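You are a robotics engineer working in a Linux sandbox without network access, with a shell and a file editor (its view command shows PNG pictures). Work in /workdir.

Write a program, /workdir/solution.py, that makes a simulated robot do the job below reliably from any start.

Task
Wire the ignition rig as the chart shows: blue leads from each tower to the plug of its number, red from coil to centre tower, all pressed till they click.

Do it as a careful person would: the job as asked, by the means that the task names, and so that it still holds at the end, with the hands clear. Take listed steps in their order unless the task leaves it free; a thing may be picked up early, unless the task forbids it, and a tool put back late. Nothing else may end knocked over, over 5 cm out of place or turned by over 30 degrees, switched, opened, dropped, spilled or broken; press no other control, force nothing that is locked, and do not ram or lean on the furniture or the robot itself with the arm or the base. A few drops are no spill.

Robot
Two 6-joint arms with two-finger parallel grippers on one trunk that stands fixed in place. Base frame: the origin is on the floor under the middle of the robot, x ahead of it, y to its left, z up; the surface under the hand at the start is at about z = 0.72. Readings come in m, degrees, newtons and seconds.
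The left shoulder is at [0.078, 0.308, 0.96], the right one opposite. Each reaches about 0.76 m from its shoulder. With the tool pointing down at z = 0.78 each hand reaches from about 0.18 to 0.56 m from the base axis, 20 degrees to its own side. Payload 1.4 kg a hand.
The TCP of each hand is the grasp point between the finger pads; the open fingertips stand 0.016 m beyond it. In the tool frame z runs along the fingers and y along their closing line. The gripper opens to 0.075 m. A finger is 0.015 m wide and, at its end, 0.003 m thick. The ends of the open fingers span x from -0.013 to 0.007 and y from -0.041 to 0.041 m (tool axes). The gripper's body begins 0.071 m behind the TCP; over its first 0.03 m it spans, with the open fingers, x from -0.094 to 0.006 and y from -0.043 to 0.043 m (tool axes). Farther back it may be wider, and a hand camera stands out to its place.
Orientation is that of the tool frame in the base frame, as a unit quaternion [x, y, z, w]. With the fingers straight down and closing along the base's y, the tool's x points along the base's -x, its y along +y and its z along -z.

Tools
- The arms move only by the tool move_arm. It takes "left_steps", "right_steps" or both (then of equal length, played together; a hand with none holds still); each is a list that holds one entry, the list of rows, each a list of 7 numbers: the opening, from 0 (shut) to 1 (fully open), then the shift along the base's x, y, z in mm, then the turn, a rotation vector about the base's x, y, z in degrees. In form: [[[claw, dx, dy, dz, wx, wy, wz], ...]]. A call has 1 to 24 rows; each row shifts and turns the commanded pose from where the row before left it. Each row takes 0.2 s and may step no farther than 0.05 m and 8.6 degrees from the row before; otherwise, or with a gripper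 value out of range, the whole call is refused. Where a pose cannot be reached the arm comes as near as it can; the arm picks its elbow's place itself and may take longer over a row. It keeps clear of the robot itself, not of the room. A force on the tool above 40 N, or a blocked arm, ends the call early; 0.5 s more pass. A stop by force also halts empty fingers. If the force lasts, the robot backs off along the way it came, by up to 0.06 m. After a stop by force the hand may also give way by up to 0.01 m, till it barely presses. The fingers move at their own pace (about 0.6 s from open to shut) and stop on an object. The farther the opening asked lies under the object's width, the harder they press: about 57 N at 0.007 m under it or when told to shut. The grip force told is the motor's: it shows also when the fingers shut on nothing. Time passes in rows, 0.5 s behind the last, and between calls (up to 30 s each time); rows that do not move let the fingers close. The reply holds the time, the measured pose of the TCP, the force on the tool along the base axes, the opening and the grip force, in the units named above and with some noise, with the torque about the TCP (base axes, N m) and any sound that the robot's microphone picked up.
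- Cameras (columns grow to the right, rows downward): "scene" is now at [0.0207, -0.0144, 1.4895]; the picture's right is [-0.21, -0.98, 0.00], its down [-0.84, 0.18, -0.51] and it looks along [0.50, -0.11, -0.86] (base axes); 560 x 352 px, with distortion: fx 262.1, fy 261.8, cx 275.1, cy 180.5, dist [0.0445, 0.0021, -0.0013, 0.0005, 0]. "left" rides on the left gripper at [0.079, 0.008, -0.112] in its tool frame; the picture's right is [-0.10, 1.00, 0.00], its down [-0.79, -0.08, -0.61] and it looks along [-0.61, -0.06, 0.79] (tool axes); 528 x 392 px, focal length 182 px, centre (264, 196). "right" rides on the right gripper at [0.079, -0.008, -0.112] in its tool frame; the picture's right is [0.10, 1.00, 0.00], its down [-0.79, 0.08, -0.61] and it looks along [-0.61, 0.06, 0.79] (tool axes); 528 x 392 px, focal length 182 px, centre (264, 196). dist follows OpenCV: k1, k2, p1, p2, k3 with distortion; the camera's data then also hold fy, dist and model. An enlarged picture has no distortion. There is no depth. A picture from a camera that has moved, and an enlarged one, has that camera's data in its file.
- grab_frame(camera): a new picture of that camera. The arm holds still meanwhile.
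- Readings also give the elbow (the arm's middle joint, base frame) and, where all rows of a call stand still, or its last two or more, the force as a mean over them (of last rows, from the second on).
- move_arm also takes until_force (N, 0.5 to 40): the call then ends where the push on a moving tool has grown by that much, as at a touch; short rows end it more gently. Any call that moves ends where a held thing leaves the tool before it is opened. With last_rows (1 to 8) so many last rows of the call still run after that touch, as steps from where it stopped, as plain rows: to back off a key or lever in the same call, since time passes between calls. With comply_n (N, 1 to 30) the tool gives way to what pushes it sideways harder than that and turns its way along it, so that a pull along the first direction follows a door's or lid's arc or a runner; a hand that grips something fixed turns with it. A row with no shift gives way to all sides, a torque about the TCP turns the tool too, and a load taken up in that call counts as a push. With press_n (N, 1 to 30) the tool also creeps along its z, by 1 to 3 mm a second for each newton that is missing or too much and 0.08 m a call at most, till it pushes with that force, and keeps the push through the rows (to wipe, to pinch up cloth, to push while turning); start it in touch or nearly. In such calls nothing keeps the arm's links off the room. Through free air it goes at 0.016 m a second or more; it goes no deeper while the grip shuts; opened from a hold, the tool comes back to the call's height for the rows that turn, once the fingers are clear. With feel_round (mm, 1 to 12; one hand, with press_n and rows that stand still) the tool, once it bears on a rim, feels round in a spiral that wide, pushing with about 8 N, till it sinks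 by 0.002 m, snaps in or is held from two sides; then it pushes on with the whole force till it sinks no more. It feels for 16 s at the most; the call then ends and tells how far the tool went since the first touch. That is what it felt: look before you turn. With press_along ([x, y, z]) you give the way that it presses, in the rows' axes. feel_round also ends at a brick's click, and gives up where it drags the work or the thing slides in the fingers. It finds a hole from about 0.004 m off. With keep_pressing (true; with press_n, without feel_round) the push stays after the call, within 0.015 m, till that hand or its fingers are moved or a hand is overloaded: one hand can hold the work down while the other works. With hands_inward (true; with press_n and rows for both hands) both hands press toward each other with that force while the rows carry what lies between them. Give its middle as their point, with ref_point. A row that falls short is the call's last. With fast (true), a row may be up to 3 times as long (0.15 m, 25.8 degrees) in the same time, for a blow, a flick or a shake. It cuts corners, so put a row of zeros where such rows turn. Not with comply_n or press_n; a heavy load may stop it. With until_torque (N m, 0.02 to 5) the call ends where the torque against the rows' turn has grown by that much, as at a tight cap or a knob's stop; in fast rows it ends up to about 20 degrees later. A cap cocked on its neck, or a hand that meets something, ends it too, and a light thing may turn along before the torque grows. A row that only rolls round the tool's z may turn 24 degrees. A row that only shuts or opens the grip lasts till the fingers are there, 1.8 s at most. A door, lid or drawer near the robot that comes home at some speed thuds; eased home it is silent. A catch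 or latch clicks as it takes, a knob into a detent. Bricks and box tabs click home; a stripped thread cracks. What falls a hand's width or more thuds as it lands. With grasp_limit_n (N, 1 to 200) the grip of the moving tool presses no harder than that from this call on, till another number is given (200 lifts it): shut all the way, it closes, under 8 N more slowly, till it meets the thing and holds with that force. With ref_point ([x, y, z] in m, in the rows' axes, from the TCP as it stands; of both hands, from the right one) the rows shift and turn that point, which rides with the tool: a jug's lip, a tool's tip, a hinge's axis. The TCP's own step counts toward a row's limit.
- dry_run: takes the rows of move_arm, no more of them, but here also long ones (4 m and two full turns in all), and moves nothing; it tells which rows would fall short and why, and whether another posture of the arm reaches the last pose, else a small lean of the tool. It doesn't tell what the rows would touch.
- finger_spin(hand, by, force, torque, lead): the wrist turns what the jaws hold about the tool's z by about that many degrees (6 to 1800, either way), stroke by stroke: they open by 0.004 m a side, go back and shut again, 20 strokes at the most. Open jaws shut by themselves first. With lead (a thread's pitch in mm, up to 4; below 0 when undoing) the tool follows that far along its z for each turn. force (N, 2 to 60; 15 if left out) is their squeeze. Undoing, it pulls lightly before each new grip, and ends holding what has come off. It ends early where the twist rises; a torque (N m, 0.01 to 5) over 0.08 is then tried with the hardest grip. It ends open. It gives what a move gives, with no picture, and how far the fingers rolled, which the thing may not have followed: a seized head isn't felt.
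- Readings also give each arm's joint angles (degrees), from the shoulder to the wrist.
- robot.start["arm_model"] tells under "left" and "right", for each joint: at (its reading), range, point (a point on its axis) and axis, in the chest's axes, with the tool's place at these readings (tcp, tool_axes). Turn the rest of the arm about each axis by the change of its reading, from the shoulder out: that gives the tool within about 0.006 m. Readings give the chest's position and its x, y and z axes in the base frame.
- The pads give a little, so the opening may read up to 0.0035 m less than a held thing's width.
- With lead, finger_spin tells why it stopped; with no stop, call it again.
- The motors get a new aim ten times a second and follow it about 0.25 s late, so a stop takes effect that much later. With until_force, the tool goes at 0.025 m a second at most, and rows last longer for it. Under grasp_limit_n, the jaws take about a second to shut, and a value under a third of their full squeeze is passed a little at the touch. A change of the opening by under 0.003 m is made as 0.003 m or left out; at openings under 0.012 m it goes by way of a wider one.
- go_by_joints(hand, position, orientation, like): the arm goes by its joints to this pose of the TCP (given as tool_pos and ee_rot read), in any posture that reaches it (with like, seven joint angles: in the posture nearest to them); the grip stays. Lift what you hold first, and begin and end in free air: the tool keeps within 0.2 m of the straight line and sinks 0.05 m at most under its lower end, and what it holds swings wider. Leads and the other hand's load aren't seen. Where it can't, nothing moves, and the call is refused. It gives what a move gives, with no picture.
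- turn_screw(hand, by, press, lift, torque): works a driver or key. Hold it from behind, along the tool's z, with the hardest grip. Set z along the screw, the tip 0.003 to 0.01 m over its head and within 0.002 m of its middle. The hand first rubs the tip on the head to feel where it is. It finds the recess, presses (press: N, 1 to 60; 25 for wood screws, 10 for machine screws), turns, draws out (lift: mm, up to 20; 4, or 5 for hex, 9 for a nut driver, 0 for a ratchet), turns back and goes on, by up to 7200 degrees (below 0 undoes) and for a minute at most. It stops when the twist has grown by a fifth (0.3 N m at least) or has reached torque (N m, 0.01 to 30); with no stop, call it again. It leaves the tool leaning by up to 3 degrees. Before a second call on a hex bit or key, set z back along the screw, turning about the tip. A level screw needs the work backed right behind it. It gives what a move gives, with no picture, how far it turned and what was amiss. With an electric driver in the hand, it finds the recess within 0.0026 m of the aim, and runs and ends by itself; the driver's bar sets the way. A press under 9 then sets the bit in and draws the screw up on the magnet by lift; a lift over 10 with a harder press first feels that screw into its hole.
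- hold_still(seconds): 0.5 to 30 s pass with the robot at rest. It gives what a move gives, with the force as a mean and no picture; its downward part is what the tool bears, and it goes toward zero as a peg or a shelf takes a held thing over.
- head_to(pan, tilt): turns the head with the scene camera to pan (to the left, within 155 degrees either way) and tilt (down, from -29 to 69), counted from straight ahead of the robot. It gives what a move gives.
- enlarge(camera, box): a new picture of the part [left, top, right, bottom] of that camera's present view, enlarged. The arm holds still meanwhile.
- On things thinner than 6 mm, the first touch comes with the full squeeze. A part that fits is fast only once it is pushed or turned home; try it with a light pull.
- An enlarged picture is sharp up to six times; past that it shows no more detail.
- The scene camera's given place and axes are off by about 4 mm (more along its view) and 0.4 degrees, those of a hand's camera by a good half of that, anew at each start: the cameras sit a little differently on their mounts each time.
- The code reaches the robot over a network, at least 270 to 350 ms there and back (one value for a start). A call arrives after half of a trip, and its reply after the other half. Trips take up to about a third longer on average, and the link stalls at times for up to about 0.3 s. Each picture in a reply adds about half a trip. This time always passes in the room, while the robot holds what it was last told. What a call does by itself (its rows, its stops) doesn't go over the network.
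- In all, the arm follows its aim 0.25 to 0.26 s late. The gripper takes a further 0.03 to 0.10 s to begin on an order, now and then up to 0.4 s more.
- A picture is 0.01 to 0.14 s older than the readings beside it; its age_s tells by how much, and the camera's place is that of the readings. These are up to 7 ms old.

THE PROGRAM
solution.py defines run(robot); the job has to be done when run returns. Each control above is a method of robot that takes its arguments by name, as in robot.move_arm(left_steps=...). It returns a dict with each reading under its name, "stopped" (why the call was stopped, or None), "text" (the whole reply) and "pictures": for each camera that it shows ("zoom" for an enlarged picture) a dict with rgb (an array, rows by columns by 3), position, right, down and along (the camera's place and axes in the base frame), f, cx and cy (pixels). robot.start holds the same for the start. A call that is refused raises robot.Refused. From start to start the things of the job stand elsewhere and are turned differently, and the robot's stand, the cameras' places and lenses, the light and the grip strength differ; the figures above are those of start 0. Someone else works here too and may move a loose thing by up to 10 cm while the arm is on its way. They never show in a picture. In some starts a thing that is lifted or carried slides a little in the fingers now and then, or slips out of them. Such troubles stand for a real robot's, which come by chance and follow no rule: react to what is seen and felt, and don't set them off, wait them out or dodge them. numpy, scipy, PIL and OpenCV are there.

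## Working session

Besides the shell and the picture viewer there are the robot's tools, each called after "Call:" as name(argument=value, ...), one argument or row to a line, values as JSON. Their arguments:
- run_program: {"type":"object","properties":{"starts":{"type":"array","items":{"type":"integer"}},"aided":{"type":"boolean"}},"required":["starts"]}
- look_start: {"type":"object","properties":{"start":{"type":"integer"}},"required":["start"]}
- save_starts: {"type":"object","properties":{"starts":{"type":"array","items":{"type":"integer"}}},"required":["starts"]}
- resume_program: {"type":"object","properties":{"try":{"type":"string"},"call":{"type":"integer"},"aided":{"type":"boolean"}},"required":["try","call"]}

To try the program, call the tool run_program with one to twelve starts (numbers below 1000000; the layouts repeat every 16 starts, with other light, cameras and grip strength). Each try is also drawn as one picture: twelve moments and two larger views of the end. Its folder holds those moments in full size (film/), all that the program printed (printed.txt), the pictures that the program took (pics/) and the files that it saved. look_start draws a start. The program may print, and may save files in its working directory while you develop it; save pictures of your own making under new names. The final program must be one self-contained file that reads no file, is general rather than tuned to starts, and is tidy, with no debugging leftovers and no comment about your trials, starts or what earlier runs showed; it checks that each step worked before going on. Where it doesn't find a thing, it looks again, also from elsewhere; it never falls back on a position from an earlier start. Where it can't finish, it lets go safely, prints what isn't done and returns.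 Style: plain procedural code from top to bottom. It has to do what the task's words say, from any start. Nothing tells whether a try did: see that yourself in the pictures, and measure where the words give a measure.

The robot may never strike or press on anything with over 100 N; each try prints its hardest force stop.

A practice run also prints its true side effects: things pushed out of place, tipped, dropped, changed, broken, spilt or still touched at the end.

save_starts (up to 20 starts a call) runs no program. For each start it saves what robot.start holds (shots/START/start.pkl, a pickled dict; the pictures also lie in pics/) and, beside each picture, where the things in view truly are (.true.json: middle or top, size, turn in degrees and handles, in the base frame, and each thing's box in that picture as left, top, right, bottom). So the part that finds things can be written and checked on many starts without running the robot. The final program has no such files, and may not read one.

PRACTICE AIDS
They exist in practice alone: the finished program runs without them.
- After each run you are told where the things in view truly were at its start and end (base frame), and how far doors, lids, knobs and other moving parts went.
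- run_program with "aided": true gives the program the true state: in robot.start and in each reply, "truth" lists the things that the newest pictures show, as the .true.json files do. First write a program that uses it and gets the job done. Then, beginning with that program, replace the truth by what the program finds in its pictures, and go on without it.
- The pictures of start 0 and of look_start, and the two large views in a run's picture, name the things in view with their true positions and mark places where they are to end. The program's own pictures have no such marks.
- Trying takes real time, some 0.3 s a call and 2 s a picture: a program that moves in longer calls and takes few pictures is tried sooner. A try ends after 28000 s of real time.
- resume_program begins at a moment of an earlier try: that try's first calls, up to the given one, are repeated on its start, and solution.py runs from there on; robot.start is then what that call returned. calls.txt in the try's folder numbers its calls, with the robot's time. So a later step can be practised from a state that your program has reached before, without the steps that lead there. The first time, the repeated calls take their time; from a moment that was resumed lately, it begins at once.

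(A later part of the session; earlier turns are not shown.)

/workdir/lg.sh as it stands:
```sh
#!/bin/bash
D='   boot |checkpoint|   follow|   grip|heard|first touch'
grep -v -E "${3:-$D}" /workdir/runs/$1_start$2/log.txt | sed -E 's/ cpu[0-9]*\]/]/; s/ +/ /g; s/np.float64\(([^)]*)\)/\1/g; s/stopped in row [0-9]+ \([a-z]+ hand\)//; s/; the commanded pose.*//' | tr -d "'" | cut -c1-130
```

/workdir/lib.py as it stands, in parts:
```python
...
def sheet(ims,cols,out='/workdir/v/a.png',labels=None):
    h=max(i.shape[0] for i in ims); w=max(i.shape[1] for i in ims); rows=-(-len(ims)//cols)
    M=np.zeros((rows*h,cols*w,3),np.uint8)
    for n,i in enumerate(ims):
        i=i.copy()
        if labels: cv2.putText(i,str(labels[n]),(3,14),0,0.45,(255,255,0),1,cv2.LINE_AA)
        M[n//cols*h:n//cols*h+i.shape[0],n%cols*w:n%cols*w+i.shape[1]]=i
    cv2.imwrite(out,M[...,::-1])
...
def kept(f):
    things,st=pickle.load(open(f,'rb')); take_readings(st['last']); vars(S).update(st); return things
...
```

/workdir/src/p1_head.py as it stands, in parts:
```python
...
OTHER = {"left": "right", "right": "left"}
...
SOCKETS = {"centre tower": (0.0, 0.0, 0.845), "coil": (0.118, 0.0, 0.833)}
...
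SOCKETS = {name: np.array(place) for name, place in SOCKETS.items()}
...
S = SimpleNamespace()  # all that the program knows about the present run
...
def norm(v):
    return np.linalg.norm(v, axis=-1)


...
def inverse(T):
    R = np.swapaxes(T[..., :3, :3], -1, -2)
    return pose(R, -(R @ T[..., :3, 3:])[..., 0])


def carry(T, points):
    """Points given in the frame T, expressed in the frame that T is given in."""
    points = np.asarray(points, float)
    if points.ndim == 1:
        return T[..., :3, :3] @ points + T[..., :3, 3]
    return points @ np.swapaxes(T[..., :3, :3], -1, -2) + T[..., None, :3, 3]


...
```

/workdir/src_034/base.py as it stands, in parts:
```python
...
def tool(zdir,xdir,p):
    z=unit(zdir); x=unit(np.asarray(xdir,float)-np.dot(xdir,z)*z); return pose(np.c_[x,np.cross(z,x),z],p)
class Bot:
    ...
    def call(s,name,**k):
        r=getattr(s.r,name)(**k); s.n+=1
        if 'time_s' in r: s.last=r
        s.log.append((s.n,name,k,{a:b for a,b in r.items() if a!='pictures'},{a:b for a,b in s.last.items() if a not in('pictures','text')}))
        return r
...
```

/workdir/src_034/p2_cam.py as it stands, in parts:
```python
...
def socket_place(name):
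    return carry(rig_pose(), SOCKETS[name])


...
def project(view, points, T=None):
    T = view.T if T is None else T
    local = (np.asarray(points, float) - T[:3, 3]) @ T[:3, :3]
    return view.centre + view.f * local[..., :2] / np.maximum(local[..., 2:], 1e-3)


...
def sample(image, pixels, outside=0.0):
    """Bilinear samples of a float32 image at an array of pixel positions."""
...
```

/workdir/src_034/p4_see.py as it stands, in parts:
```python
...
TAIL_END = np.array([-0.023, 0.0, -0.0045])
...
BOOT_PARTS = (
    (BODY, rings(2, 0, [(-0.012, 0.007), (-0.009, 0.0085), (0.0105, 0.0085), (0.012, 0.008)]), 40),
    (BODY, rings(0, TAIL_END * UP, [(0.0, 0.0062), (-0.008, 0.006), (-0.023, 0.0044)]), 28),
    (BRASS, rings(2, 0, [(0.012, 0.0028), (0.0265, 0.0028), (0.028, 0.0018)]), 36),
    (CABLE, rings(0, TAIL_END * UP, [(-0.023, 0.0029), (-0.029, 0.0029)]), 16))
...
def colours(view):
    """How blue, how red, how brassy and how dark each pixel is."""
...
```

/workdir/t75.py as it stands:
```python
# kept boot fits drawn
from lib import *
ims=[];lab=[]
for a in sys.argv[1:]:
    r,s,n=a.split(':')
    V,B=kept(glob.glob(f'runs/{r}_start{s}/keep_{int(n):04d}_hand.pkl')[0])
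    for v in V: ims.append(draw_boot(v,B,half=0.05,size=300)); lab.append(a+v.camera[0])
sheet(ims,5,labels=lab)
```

View /workdir/v/a.png

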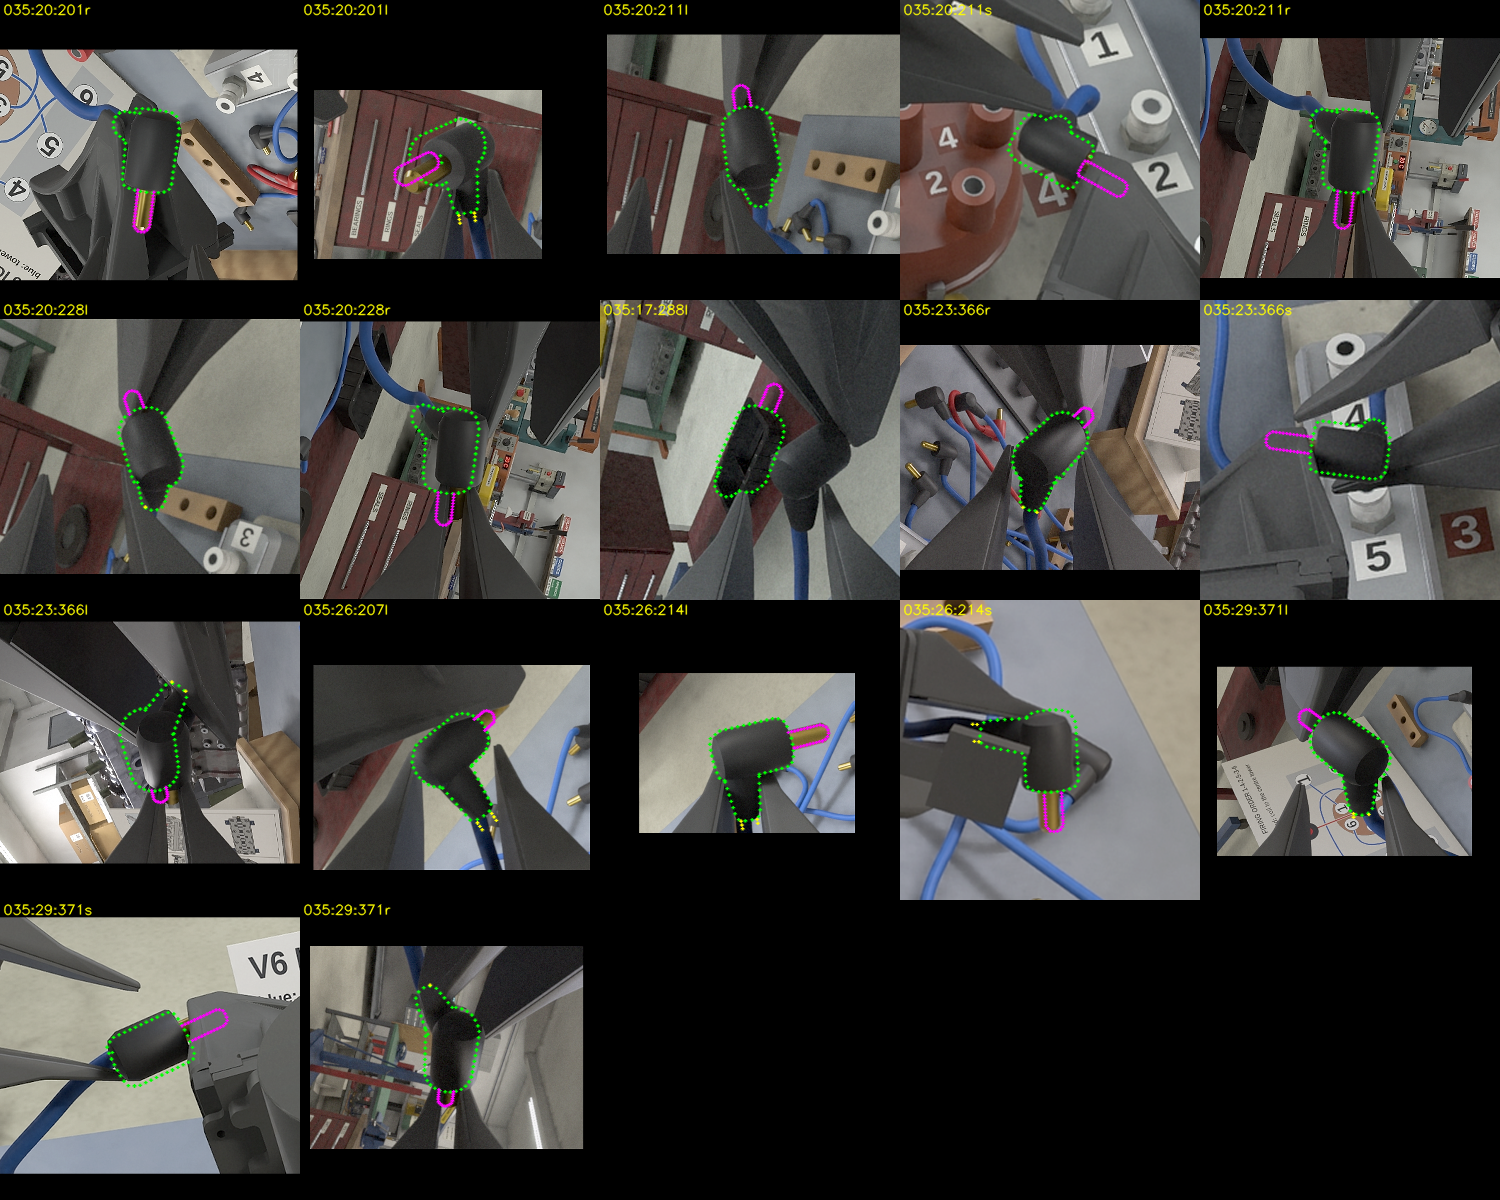

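```bash
cd /workdir && ./lg.sh 035 16 'zzz' | awk -F'[][ ]' '$2>=197 && $2<=275'; echo; ./lg.sh 035 18 'zzz' | awk -F'[][ ]' '$2>=310 && $2<=390'
```

```text
[197 431s] seat right plug 1 {left: -10.0, right: -20.0} cost 0.9 [-41. -17. 6.]
[199 431s] grip right [0.71 0.42] [ 0. -0.3 0.4] [ 3. -1. 1.]
[201 434s] hover [-0.5 -0.1 -0.5] [ 5. -2. -1.] q3 105
[202 434s] pin [-0.8 -0.7 21.6] read [ 1.1 -0.3 20.2] 0.73 0.82
[204 436s] pin [-0.6 0.6 9. ] read [-1. 0.2 8.8] 0.7 0.78
[207 442s] land u -5.4 v -0.0 z -4.6 0.3 brass 0.0 [ 1.3 -3.6 -7.1] [0. 2. 4.]
[207 442s] ENTER True
[208 444s] push 11 [-0.4 -1.2 -5. ] [-1. 2. 9.]
[209 447s] push 15 [-0.6 -1.9 -8.2] [ 2. 2. 18.]
[210 450s] push 19 [ -1.7 -2. -10.1] [-0. 1. 21.]
[211 453s] push 22 [ -3.8 -2.1 -12.4] [ 1. 1. 26.]
[212 455s] eased False [ 2.1 -1.5 -12.7] [ 2. -1. 6.]
[214 458s] press plug 1 0.5
[219 465s] top [0.62 0.44] [-3. 0.7 18.7]
[222 468s] top [0.64 0.41] [0.1 0.8 9.8]
[225 470s] top [0.61 0.45] [2.2 0.9 4.8]
[227 474s] push 6 [-0.4 -0.2 -0.2] [ 3. 2. 12.]
[228 476s] push 11 [-1.4 -0.4 -1.6] [ 2. 1. 15.]
[229 478s] push 16 [-3.1 -0.8 -4.1] [-2. 1. 20.]
[230 481s] push 20 [-5.9 -0.8 -6.8] [-2. 1. 23.]
[231 484s] push 24 [ -7.7 -1.5 -10.5] [-1. 2. 25.]
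[232 487s] push 27 [ -8.7 -1.4 -13.1] [-2. 1. 32.]
[233 489s] STOP : the force on the tool passed its limit at 43 N (the readings are fro
[233 489s] push 30 [-0.3 0.1 -3.4] [-2. -0. 18.]
[235 492s] press plug 1 0.2
[239 495s] top [0.6 0.41] [-2.3 1. 16. ]
[242 498s] top [0.56 0.43] [1.7 1.5 6.8]
[244 502s] push 6 [-0.2 -0.4 -0.5] [ 3. 1. 10.]
[245 503s] push 11 [-0.9 -0.1 -1.6] [ 4. 1. 15.]
[246 506s] push 16 [-1.6 -0.4 -2.5] [ 2. 2. 20.]
[247 509s] push 20 [-2. -1.2 -4.4] [-3. 1. 24.]
[248 512s] push 24 [-4.6 -1.5 -7.3] [ 2. 1. 28.]
[249 515s] push 27 [ -5.8 -2.4 -10.9] [ 2. 2. 32.]
[250 518s] push 30 [ -6.3 -2.7 -12. ] [ 5. 2. 40.]
[252 521s] press plug 1 0.1
[256 524s] top [0.67 0.4 ] [-2.3 2.9 20.1]
[259 527s] top [0.61 0.42] [ 0.3 0.5 11.3]
[262 529s] top [0.56 0.41] [-0.2 0.3 5.1]
[264 534s] push 6 [ 0.2 -0.6 -0.3] [ 4. 1. 10.]
[265 535s] push 11 [-0.3 -1. -1.3] [-6. 1. 13.]
[266 538s] push 16 [-0.5 -1.4 -2.3] [-4. 1. 20.]
[267 541s] push 20 [-2.4 -1. -4.2] [-3. 0. 25.]
[268 544s] push 24 [-3.9 -1.2 -6.5] [ 2. 1. 28.]
[269 547s] push 27 [ -5.3 -2. -10.9] [-3. 1. 29.]
[270 548s] STOP : the force on the tool passed its limit at 41 N (the readings are fro
[270 548s] push 30 [-0.8 -1. -2.9] [-6. -0. 15.]
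[272 551s] seat failed True False []
[273 555s] checkpoint 

[310 620s] seat right plug 1 {left: -50.0, right: 20.0} cost 4.1 [ 1. -26. 2.]
[312 620s] grip right [0.48 0.39] [ 0.2 -0. 0.1] [0. 0. 1.]
[313 622s] hover [-0.4 0. -0.4] [-0. 1. 3.] q3 92
[314 622s] pin [ 0.1 -1.8 27.3] read [ 1.2 -0.8 26. ] 0.7 -0.07
[316 624s] pin [-2.7 -2.9 10.4] read [-0.3 0.2 7. ] 0.52 -0.1
[319 630s] land u -4.9 v -0.5 z -0.5 0.2 brass 0.0 [-3.9 -2.1 -0.5] [-6. -2. 8.]
[319 630s] ENTER True
[320 632s] push 11 [ 0. 0.2 -2.3] [-1. -1. 12.]
[321 635s] push 15 [-0.6 -0.1 -6.4] [ 3. 1. 17.]
[322 638s] push 19 [-3.6 -0.2 -9.5] [ 1. 0. 24.]
[323 641s] push 22 [ -5.2 -0.3 -12.8] [ 0. -1. 26.]
[324 643s] eased False [-3.1 -1.4 -7. ] [-5. -2. 14.]
[326 646s] press plug 1 0.2
[331 651s] top [0.49 0.46] [-3.6 0.4 16.4]
[334 653s] top [0.46 0.39] [0.3 0.9 7.5]
[336 657s] push 6 [-0.7 0.3 -1.1] [-4. -1. 8.]
[337 659s] push 11 [-3.3 -0.7 -3.4] [-0. 0. 14.]
[338 662s] push 16 [-4.3 -0. -5.3] [-1. -1. 20.]
[339 664s] push 20 [-7.3 0.6 -8.1] [-2. -0. 25.]
[340 667s] push 24 [ -9.9 0.3 -12.4] [ 2. -0. 26.]
[341 670s] push 27 [-11. -0.1 -14.8] [-0. -0. 35.]
[342 672s] STOP : the force on the tool passed its limit at 41 N (the readings are fro
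[342 672s] push 30 [-4.4 -0.4 -6.3] [-3. -1. 16.]
[344 675s] press plug 1 0.2
[348 678s] top [0.39 0.44] [-2.7 -2.1 16.4]
[351 680s] top [0.33 0.43] [-1. -0.3 7.3]
[353 684s] push 6 [-0.7 0.3 -3.3] [-7. -2. 4.]
[354 686s] push 11 [-1.6 0.1 -5.2] [ 5. 0. 16.]
[355 688s] push 16 [-2.8 0.1 -6.7] [ 1. 0. 23.]
[356 691s] push 20 [-4.7 0.1 -8.3] [ 1. -2. 25.]
[357 694s] push 24 [ -6.2 0. -11.5] [ 1. 0. 29.]
[358 697s] push 27 [ -7.1 -0.7 -13.8] [ 0. 0. 33.]
[359 698s] STOP : the force on the tool passed its limit at 41 N (the readings are fro
[359 698s] push 30 [-2.8 -0.3 -5.3] [-0. 0. 14.]
[361 702s] press plug 1 0.1
[365 704s] top [0.53 0.48] [ 1.4 0.4 20. ]
[368 707s] top [0.41 0.47] [-0.3 0.1 11.4]
[371 709s] top [0.41 0.37] [-1.2 -0.3 5.1]
[373 713s] push 6 [-0.3 0.5 -1.5] [-8. -2. 8.]
[374 715s] push 11 [-1.2 0.6 -2.9] [ 4. 1. 17.]
[375 718s] push 16 [-1.4 1.3 -5. ] [-4. -1. 20.]
[376 720s] push 20 [-3.2 1.7 -7.2] [-3. -1. 26.]
[377 723s] push 24 [ -5.5 1.3 -11. ] [ 0. -1. 28.]
[378 726s] {heard: snap}
[378 726s] push 27 [ -6.4 1.2 -14.4] [ 4. 1. 33.]
[381 734s] checkpoint 
[390 750s] inspect [294, 72]
[390 750s] JOB (tower 2, plug 2)
[390 750s] checkpoint 
```

```bash
cd /workdir && ./lg.sh 035 18 'zzz' | awk -F'[][ ]' '$2>=390' | head -30; cat > t76.py <<'EOF'
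import re,glob,sys
for run in sys.argv[1:]:
  for f in sorted(glob.glob(f'runs/{run}_start*/log.txt')):
    out=[];cur=None;snap=False;last=None
    for l in open(f):
        m=re.search(r'\] seat (left|right) (\w+) (\w+)',l)
        if m: name=m[1][0]+m[2][0].upper()+m[3][0]
        if 'snap' in l: snap=True
        m=re.search(r'push (\d+) \[(.*?)\] \[(.*?)\]',l)
        if m: last=(int(m[1]),float(m[3].split()[2]))
        elif last and 'snap' not in l and 'STOP' not in l and 'leant' not in l:
            kind='t' if 'eased' in l else 'f'
            d=re.search(r'eased \w+ \[(.*?)\]',l)
            out.append((' '+name+':' if kind=='t' else ',')+('%d%s'%(last[0],'*' if snap else '')) + ('(%.0f)'%-float(d[1].split()[2]) if d else '')); last=None; snap=False
    print(f[5:-8],''.join(out))
EOF
python3 t76.py 033 035
```

```text
[390 750s] inspect [294, 72]
[390 750s] JOB (tower 2, plug 2)
[390 750s] checkpoint 
[401 774s] options [(b, 2.8), (b, 1.1)]
[414 800s] pick [ 0.14 -0.2599 0.7248] (right, blue)
[415 804s] STOP : the force on the tool changed by as much as was asked; the commanded
[415 804s] retrace 37 111
[416 806s] retrace 2 111
[417 808s] take lost
[419 811s] checkpoint 
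[431 834s] options [(b, -1.1), (b, 3.1)]
[438 850s] TIME
033_start0  lT1:19*(16) rP1:22(-0) rP1:22(10),30,30,30 rP1:19*(18) lT1:19*(17) lT2:22(11),16* rP2:22(8),24* lP5:22(9),20* rT5:22(13),20* rT6:22(13),20* lP6:22(6) lP6:22(9),24* rP3:22(10),24* lT3:22(9),27*
033_start1  rP1:22(9),30* lT1:22(12),16* rP2:22(12),20* lT2:22(16),20* lP5:22(13),20* rT5:22(12),20* rT6:22(12) lP6:22(5) lP6:22(10),20* rT6:22(12),16
033_start11  lT1:22(14),20* rP1:19*(14) rP2:22(11),24* lT2:22(14),24* lP5:22(11),27* rT5:22(12),20* lP6:22(13),20* rT6:22(15),16* lT3:22(12),16* rP3:22(9),24* rT4:22(14),20* lP4:22(13),16*
033_start12  rP1:22(12),20* lT1:19*(17) rP2:22(9),24* lT2:22(14),16* lP5:22(12),20* rT5:19*(17) rT6:22*(18) lP6:22(1) lP6:22(7),33,33,24* lT3:22(14),20* rP3:22(10),24* lP4:22(5) lP4:22(13),16* rT4:22(12),16*
033_start15  rP1:22(13),27* lT1:19*(16) rP2:22(14),20* lT2:22(11),20* lP5:22(11),24* rT5:22*(18) rT6:22(13),16* lP6:22(8),24* lT3:22(14),16* rP3:22(9),24* lP4:22(12),16* rT4:22*(17)
033_start2  lT1:15*(16) rP1:22(13),20* lT2:22(3) lT2:22(12),27,20* rP2:22(12),20* lP5:22(6) lP5:22(9),20* rT5:22(15),16* lP6:22(10),30* rT6:22(13),20* lT3:22*(18) rP3:22(9),20*
033_start3  lT1:22(13),16* rP1:22(12),20* lT2:22(5) lT2:22(9),20* rP2:22(12),20* rT5:22(14),20* lP5:22(7),30,24* lP6:19(11),20* rT6:22(12),16* lT3:22*(18) rP3:22(12),20* lP4:22(12),20* rT4:22(12),16*
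033_start4  rP1:22(6) rP1:15*(18) lT1:22(12),20* rP2:22(15),24* lT2:22*(18) lP5:22*(16) rT5:19*(20)
033_start5  rP1:22*(16) lT1:22(13),16* lP2:22(14),27,24* rT2:22(11),24* lP5:22(11),16* rT5:22(11),20* rT6:19*(16) lP6:22(9),33,33,33
033_start6 
033_start8  rP1:22(18),20* lT1:22(12),20* lT2:22(13),20* rP2:22(12),16* lP5:19(13),24* rT5:22*(17)
033_start9  rP1:22(12),16* lT1:22(12),20* rP2:22(11),20* lT2:19*(16) lP5:22(14),16* rT5:22(12),20* rT6:22(12),20* lP6:22(8),24* lT3:22(12),24* rP3:22(10),24*
035_start16  lT1:22(12),20* rP1:22(13),30,30,30 rP1:22(14),20* lT1:22(4) lT1:22(15),24*
035_start17  rP1:22(13),20* lT1:22(11),16*
035_start18  lT1:22(14),20* rP1:22(7),30,30,27*
035_start20  rT1:22(16),16* rT1:22(12),24* lP1:15*(15)
035_start21 
035_start22  lT1:19*(18) rP1:22(11),20* rP2:22(12),20*
035_start23  lT1:19*(17)
035_start24  lT1:19*(17) rP1:22*(16),19*
035_start25  lT1:22(13),16* rP1:22(12),16* rP2:22(11)
035_start26  rP1:22(10),24* lT1:19*(16) rP2:22(10),20*
035_start29  lT1:22(13),24* rP1:22(10),20* rP2:22(5) rP2:22(11)
035_start30  rP1:19(13),20* lT1:22(12) lT1:22(8),11 rP1:22(12)
```

```bash
cd /workdir && python3 t75.py 035:16:219 035:16:239 035:16:256 035:18:331 035:18:348 035:18:365 $(ls runs/033_start5/ | grep hand | awk -F_ '$2>=1000 && $2<=1052 {printf "033:5:%d ", $2}' | cut -d' ' -f1,4)
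```

```text
(no output)
```

View /workdir/v/a.png

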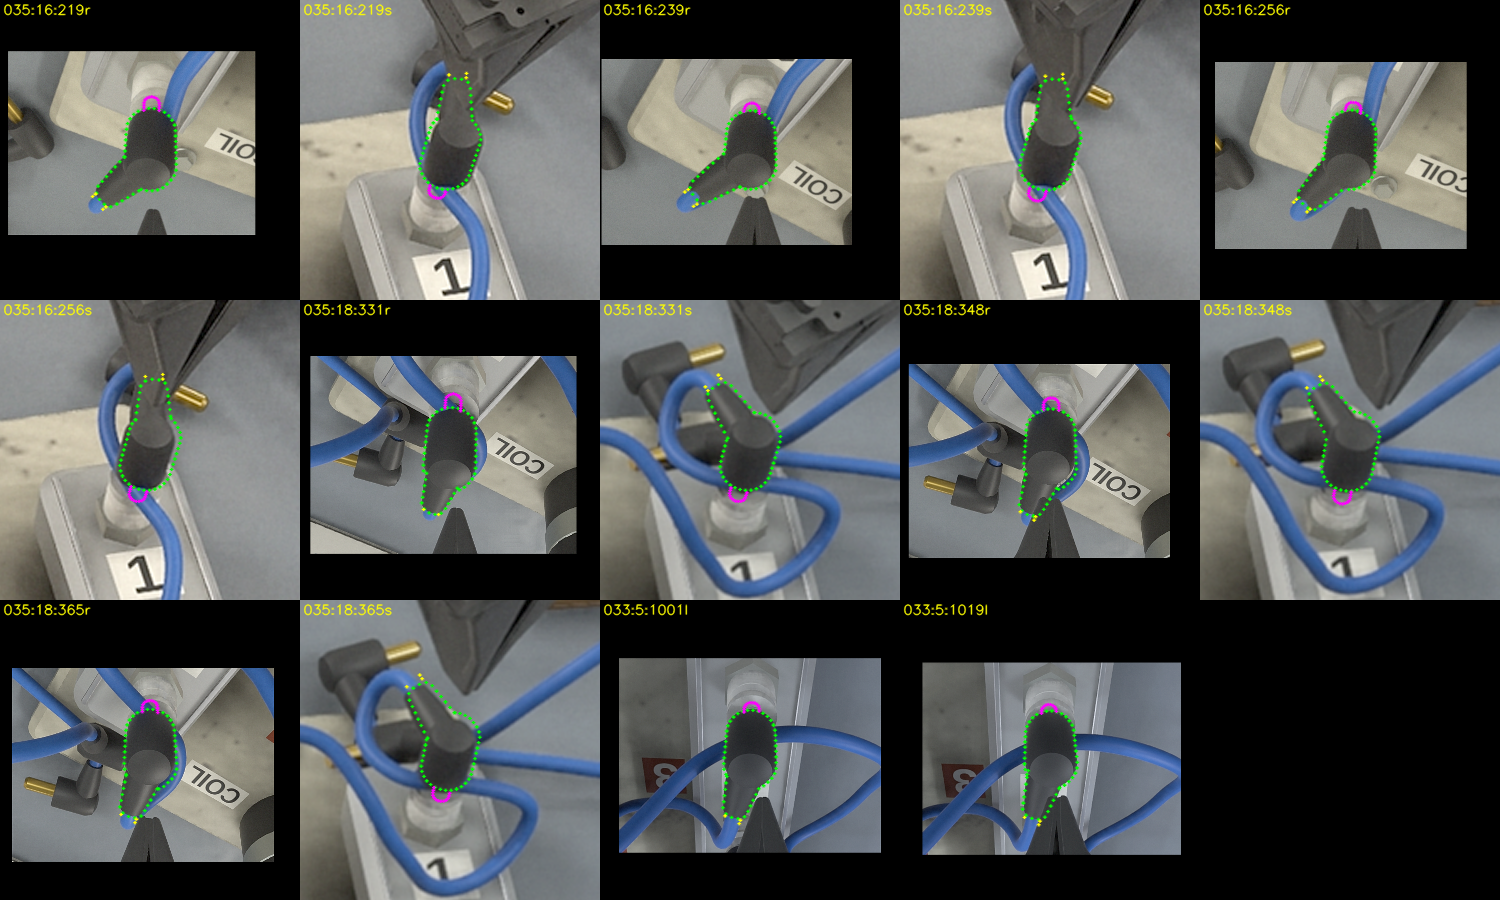

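```bash
cd /workdir && cat > t77.py <<'EOF'
from lib import *
import re
def cover(view,B,hole):
    free=np.ones(view.rgb.shape[:2],np.float32)
    for _,surface,_ in BOOT_PARTS: cv2.fillConvexPoly(free,cv2.convexHull(project(view,carry(B,surface)).astype(np.int32)),0)
    x,y=np.meshgrid(*[np.arange(-9,9.1,0.5)*0.001]*2); m=np.hypot(x,y)<0.009
    out=[]
    for z in (0.003,0.010):
        px=project(view,hole+np.c_[x[m],y[m],0*x[m]+z]); f=sample(free,px)
        out.append(((sample(colours(view)['blue'],px)>0.4)*f).sum()/m.sum())
    return out
for run in sys.argv[1:]:
  for d in sorted(glob.glob(f'runs/{run}_start*')):
    line=''
    for l in open(d+'/log.txt'):
        n=int(l[1:l.index(' ')]) if l[0]=='[' else 0
        m=re.search(r'\] seat (left|right) (\w+) (\w+)',l)
        if m:
            if flag if line else 0: print(d[5:],line)
            line='@%d '%n+m[1][0]+m[2][0].upper()+m[3][0]+':'; flag=False
        if re.search(r'\]\s+(pin|land)',l):
            view,B,found=kept(d+'/keep_%04d_pin.pkl'%n)
            name=min(SOCKETS,key=lambda s:norm(socket_place(s)-found))
            c=cover(view,B,found); line+=' %s%d/%d'%('L' if 'land' in l else '',100*c[0],100*c[1]); flag|=max(c)>0.03
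        if 'ENTER False' in l: line+=' EF'
        m=re.search(r'push (\d+)',l)
        if m and int(m[1])>=27: line+=' p'+m[1]; flag=True
        if 'snap' in l: line+=' *'
    if line and flag: print(d[5:],line)
EOF
python3 t77.py 033 035
```

```text
033_start0 @172 rP1: 54/55 37/19 L34/19 31/44 42/29 L27/12 p27 p30 p27 p30 p27 p30
033_start0 @541 lT1: 4/18 6/15 L1/0 *
033_start0 @1366 lT3: 0/0 0/0 0/0 L0/0 * p27
033_start1 @333 rP1: 0/0 0/0 L0/0 0/0 0/0 L0/0 0/0 0/0 L0/0 p27 * p30
033_start11 @502 lP5: 0/0 0/0 L0/0 * p27
033_start12 @739 lP6: 0/0 0/0 L37/8 0/0 10/0 L51/17 p27 p30 p33 p27 p30 p33 *
033_start15 @164 rP1: 0/0 0/0 L0/0 * p27
033_start15 @567 rT5: 10/22 0/0 L0/0 *
033_start2 @531 lT2: 0/0 0/0 L0/0 p27 *
033_start2 @785 rT5: 1/9 3/9 L0/0 *
033_start2 @1022 lP6: 13/45 10/18 L9/9 p27 * p30
033_start2 @1209 lT3: 11/43 2/23 L2/16 3/25 3/25 L0/6 8/25 6/26 L2/6 6/20 7/27 L0/2 *
033_start2 @1252 rP3: 6/19 0/1 L0/0 0/0 L0/0 *
033_start3 @437 rP2: 15/8 9/5 L5/2 *
033_start3 @634 lP5: 0/0 0/0 0/0 L0/0 0/0 L0/0 0/0 0/0 L0/0 p27 p30 *
033_start3 @1256 lP4: 37/56 42/42 L18/0 *
033_start5 @387 lT1: 0/0 0/3 0/0 L1/8 0/3 0/0 L3/3 *
033_start5 @553 lP2: 0/0 0/0 0/0 L0/0 0/0 L0/0 0/0 0/0 0/0 L0/0 p27 *
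033_start5 @624 rT2: 0/0 0/1 L0/11 *
033_start5 @981 lP6: 0/0 0/4 L4/5 p27 p30 p33 p27 p30 p33 p27 p30 p33
033_start8 @438 rP2: 49/45 38/21 32/13 42/24 L44/29 47/38 L18/4 48/42 47/40 L25/7 45/33 L18/3 47/36 L15/1 21/6 39/19 L29/8 43/24 EF
035_start16 @155 lT1: 30/2 0/21 L39/0 *
035_start16 @197 rP1: 0/0 0/0 L21/6 p27 p30 p27 p30 p27 p30
035_start18 @296 rP1: 38/43 43/28 24/6 EF
035_start18 @310 rP1: 0/0 23/27 L18/11 p27 p30 p27 p30 * p27
035_start24 @184 rP1: 1/6 0/1 L0/0 *
035_start25 @214 rP1: 0/0 0/6 L0/5 0/3 L0/8 0/7 0/6 L1/3 *
035_start26 @215 lT1: 0/0 0/15 L11/4 *
```

```bash
cd /workdir && cat > t78.py <<'EOF'
# landing pictures following a seat line: run:start:call[:k]
from lib import *
import re
ims=[];lab=[]
for a in sys.argv[1:]:
    r,s,n=a.split(':'); d=f'runs/{r}_start{s}'; ns=[]
    for l in open(d+'/log.txt'):
        k=int(l[1:l.index(' ')])
        if k>int(n) and re.search(r'\] seat',l): break
        if k>int(n) and re.search(r'\]\s+(pin|land)',l): ns.append(k)
    for k in sorted({ns[0],ns[-1]}):
        view,B,found=kept(d+'/keep_%04d_pin.pkl'%k)
        im=view.rgb.copy(); c=project(view,found); cv2.circle(im,tuple(c.astype(int)),2,(255,255,0),-1)
        ims.append((255*(cv2.resize(im,(350,260))/255.)**0.7).astype(np.uint8)); lab.append(f'{r}:{s}:{k}')
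sheet(ims,4,labels=lab)
EOF
python3 t78.py 033:8:438 033:2:1209 033:3:1256 035:16:155 033:5:981 033:2:1022 033:0:172 035:18:296
```

```text
(no output)
```

View /workdir/v/a.png

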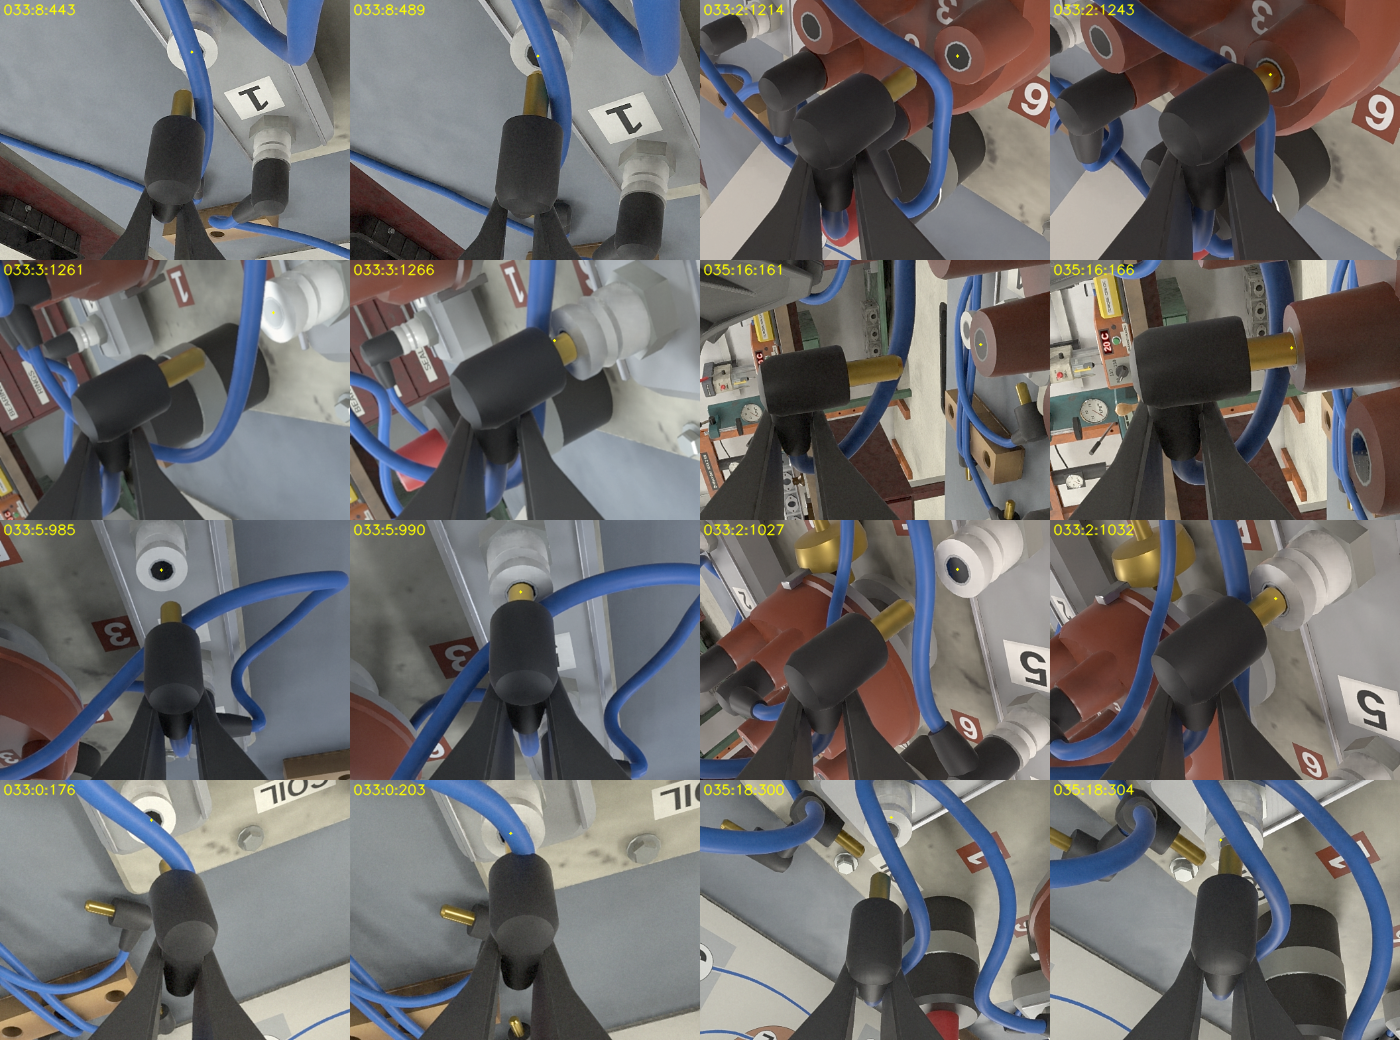

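```bash
cd /workdir && cat > t79.py <<'EOF'
from lib import *
import re
from t77 import cover
rows=[]
for run in ('033','035'):
  for d in sorted(glob.glob(f'runs/{run}_start*')):
    cur=None
    for l in open(d+'/log.txt'):
        n=int(l[1:l.index(' ')]) if l[0]=='[' else 0
        m=re.search(r'\] seat (left|right) (\w+ \w+)',l)
        if m: cur=dict(run=d[5:],n=n,hand=m[1],name=m[2],c=-1,ang=None,hard=0); rows.append(cur)
        if re.search(r'\]\s+(pin|land)',l):
            view,B,found=kept(d+'/keep_%04d_pin.pkl'%n)
            o=OTHER[cur['hand']]; nm=cur['name']; nm=('plug ' if nm[0]=='t' else 'tower ')+nm[-1]
            end=carry(tool(o)@S.held[o] if o in S.held else S.plugged[nm],TAIL_END-[0.03,0,0])
            v=carry(inverse(B),end); cur['ang']=np.degrees(np.arctan2(abs(v[1]),-v[0])); cur['both']=o in S.held; cur['dist']=norm(v); cur['up']=-v[2]
            cur['c']=max(cur['c'],max(cover(view,B,found)))
        m=re.search(r'push (\d+)',l)
        if m: cur['hard']=max(cur['hard'],int(m[1]))
rows=[r for r in rows if r['ang'] is not None]
for lo in range(0,180,15):
    R=[r for r in rows if lo<=r['ang']<lo+15]
    print(lo,len(R),[(r['name'][0]+r['name'][-1],'b' if r['both'] else 'a',int(100*r['c']),r['hard'],round(float(r['dist']),2)) for r in R if r['c']>0.03])
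EOF
sed -i 's/^for run in sys.argv\[1:\]:/for run in sys.argv[1:] if __name__=="__main__" else []:/' t77.py; python3 t79.py
```

```text
0 15 [('t5', 'a', 9, 22, 0.08), ('p6', 'b', 45, 30, 0.21), ('t1', 'a', 8, 22, 0.14), ('t2', 'a', 11, 24, 0.1)]
15 14 [('p2', 'a', 15, 22, 0.13), ('p6', 'a', 5, 33, 0.2)]
30 16 [('t5', 'a', 22, 22, 0.08)]
45 16 [('p1', 'a', 43, 0, 0.06), ('p1', 'a', 6, 22, 0.07)]
60 24 [('t1', 'a', 18, 19, 0.16), ('p3', 'a', 19, 22, 0.22), ('p4', 'b', 56, 22, 0.2), ('t1', 'b', 39, 22, 0.16), ('t1', 'a', 15, 19, 0.15)]
75 8 [('p6', 'a', 51, 33, 0.12), ('p1', 'a', 27, 30, 0.06)]
90 20 [('p1', 'a', 55, 30, 0.09), ('t3', 'b', 43, 22, 0.14)]
105 19 [('p1', 'a', 21, 30, 0.1), ('p1', 'a', 8, 22, 0.07)]
120 4 []
135 5 []
150 0 []
165 4 [('p2', 'a', 49, 0, 0.08)]
```

```bash
cd /workdir && ls runs/035_start18 | grep -v -E '^(keep|ck)_'; ls runs/035_start18/film; ls runs/035_start18/pics | tail -5; ./lg.sh 035 30 | awk -F'[][ ]' '$2>=84 && $2<=113'; ./lg.sh 035 30 'zzz' | awk -F'[][ ]' '$2>=298 && $2<=400' | grep -v -E 'pull|pin'
```

```text
calls.txt
film
film.png
log.txt
pics
printed.txt
solution.py
00_0s.png
01_18s.png
02_64s.png
03_97s.png
04_132s.png
05_199s.png
06_261s.png
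07_372s.png
08_462s.png
09_573s.png
10_788s.png
11_850s.png
476_zoom.png
478_zoom.json
478_zoom.png
482_zoom.json
482_zoom.png
[97 222s] closed 0.0113
[99 222s] plan cost 1.8
[100 227s] hand over True cost 2.0 [-0.16 -0. -0.01] [ 0.05 -0.02 0.08] 0.01
[102 231s] way 599 0.022
[103 240s] STOP : the arm was blocked
[103 240s] retrace 387 432
[105 248s] take None
[105 248s] way 599 0.015
[107 254s] way 206 0.003
[112 259s] scan [] [228, 6, 150, 6, 222, 84, 42, 36, 54, 18, 150] tangled
[112 259s] take tangled
[113 270s] lay down [0.04 0.24 0.76] 153.0 201.0
[298 623s] seat left tower 1 {left: -20.0, right: -20.0} cost 0.9 [ 39. -19. -14.]
[300 623s] grip left [0.66 0.63] [-0.1 1.1 -0.1] [-0. -1. -6.]
[302 627s] hover [-0.2 -1.2 -0.1] [-4. 2. 0.] q3 66
[308 635s] land u -3.7 v 0.7 z -3.2 0.46 brass 1.0 [ 0.3 0.8 -5.8] [ 4. -3. 9.]
[308 635s] ENTER True
[309 637s] push 11 [ 0.6 0.1 -1.6] [-3. 1. 12.]
[310 640s] push 15 [ 3.1 -0.7 -4.5] [ 3. -2. 16.]
[311 643s] push 19 [ 4.9 -1.9 -10.2] [-2. -1. 18.]
[312 646s] push 22 [ 3.8 -0.6 -14.2] [-2. -2. 26.]
[313 648s] eased False [ 3.4 -7.1 -12.4] [0. 1. 6.]
[322 659s] grip left [0.69 0.71] [-0.2 0.1 -0.3] [-4. 9. -1.]
[324 663s] hover [0.7 0. 0.2] [-0. -2. -0.] q3 79
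[332 672s] land u -4.1 v 0.3 z -1.7 0.45 brass 0.5 [-1.7 -0. -5. ] [ 3. -2. 9.]
[332 672s] ENTER True
[333 674s] push 11 [ 0.4 -0.2 -1.8] [-2. 2. 14.]
[334 677s] push 15 [ 0.5 -0. -3.3] [-3. 3. 19.]
[335 680s] push 19 [-0.8 1. -7.2] [ 1. 1. 22.]
[336 683s] push 22 [ -0. 1. -10.6] [-1. 1. 24.]
[337 686s] eased False [ 2.1 -5.7 -7.9] [-1. 0. 5.]
[339 688s] press tower 1 0.7
[344 694s] top [-0.06 0.09] [-1.7 5.3 15.2]
[346 696s] top [-0.07] [-2.1 0.6 5.2]
[348 700s] push 6 [-3.7 3.5 -7.4] [-8. 10. -1.]
[349 702s] push 11 [-16.1 14.6 -26.2] [ 6. -8. 0.]
[351 705s] press tower 1 0.3
[354 708s] top gone [-0.01]
[355 710s] seat failed True False []
[356 716s] checkpoint 
[359 720s] seated [0.6 0.63]
[364 724s] seated [0.54 0.56]
[368 728s] seated [0.54 0.58]
[378 743s] {heard: pop}
[383 748s] grip right [0.7 0.65] [ 0.2 -0.9 1.1] [ 0. 1. -1.]
[383 748s] checkpoint 
[393 779s] boot 0.79 52
[393 779s] boot 0.08 0
[393 779s] boot 0.13 0
[393 779s] boot 0.35 0
[393 779s] boot 0.10 0
[393 779s] boot 0.16 0
[393 779s] boot 0.26 0
[393 779s] boot 0.19 0
[393 779s] boot -0.04 0
[393 779s] scan [(0.79, 306)] [258] 
[394 779s] in the way 0.0
[394 779s] take cost 0.4 False [-160. 0.]
[399 792s] follow [0.79 0.77 0.57] [-3.3 -1.7 -1.2] [-2. -1. -1.]
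```

```bash
cd /workdir && cat > t80.py <<'EOF'
# any kept pictures: run:start:call
from lib import *
ims=[];lab=[]
for a in sys.argv[1:]:
    r,s,n,*k=a.split(':')
    V=kept(glob.glob(f'runs/{r}_start{s}/keep_{int(n):04d}_*.pkl')[0])[0]
    V=V if isinstance(V,list) else [V]
    for v in ([V[int(i)] for i in k[0]] if k else V):
        ims.append((255*(cv2.resize(v.rgb,(380,282),interpolation=cv2.INTER_AREA)/255.)**0.65).astype(np.uint8)); lab.append(a+v.camera[0])
sheet(ims,4,labels=lab)
EOF
python3 t80.py 035:30:308 035:30:332 035:30:344 035:30:84 035:30:112; ./lg.sh 035 30 'zzz' | awk -F'[][ ]' '$2>=76 && $2<=97' | grep -v '  boot'
```

```text
[79 190s] boot 0.71 52
[79 190s] boot 0.22 0
[79 190s] boot 0.09 0
[79 190s] boot 0.11 0
[79 190s] boot 0.74 43
[79 190s] boot 0.14 0
[79 190s] boot 0.23 0
[79 190s] boot 0.12 0
[79 190s] boot 0.03 0
[79 190s] scan [(0.71, 306), (0.74, 252)] [300, 150] 
[80 190s] in the way 0.0
[80 190s] take cost 1.0 False [40. 0.]
[84 206s] follow [0.66 0.82] [-3.1 -1.3 -2.9] [-3. -0. -2.]
[86 206s] follow [0.69 0.81] [-0.5 -1.3 1.8] [ 0. -1. 1.]
[91 213s] follow [0.65 0.8 ] [ 0.2 1.1 -1. ] [0. 0. 0.]
[97 222s] closed 0.0113
```

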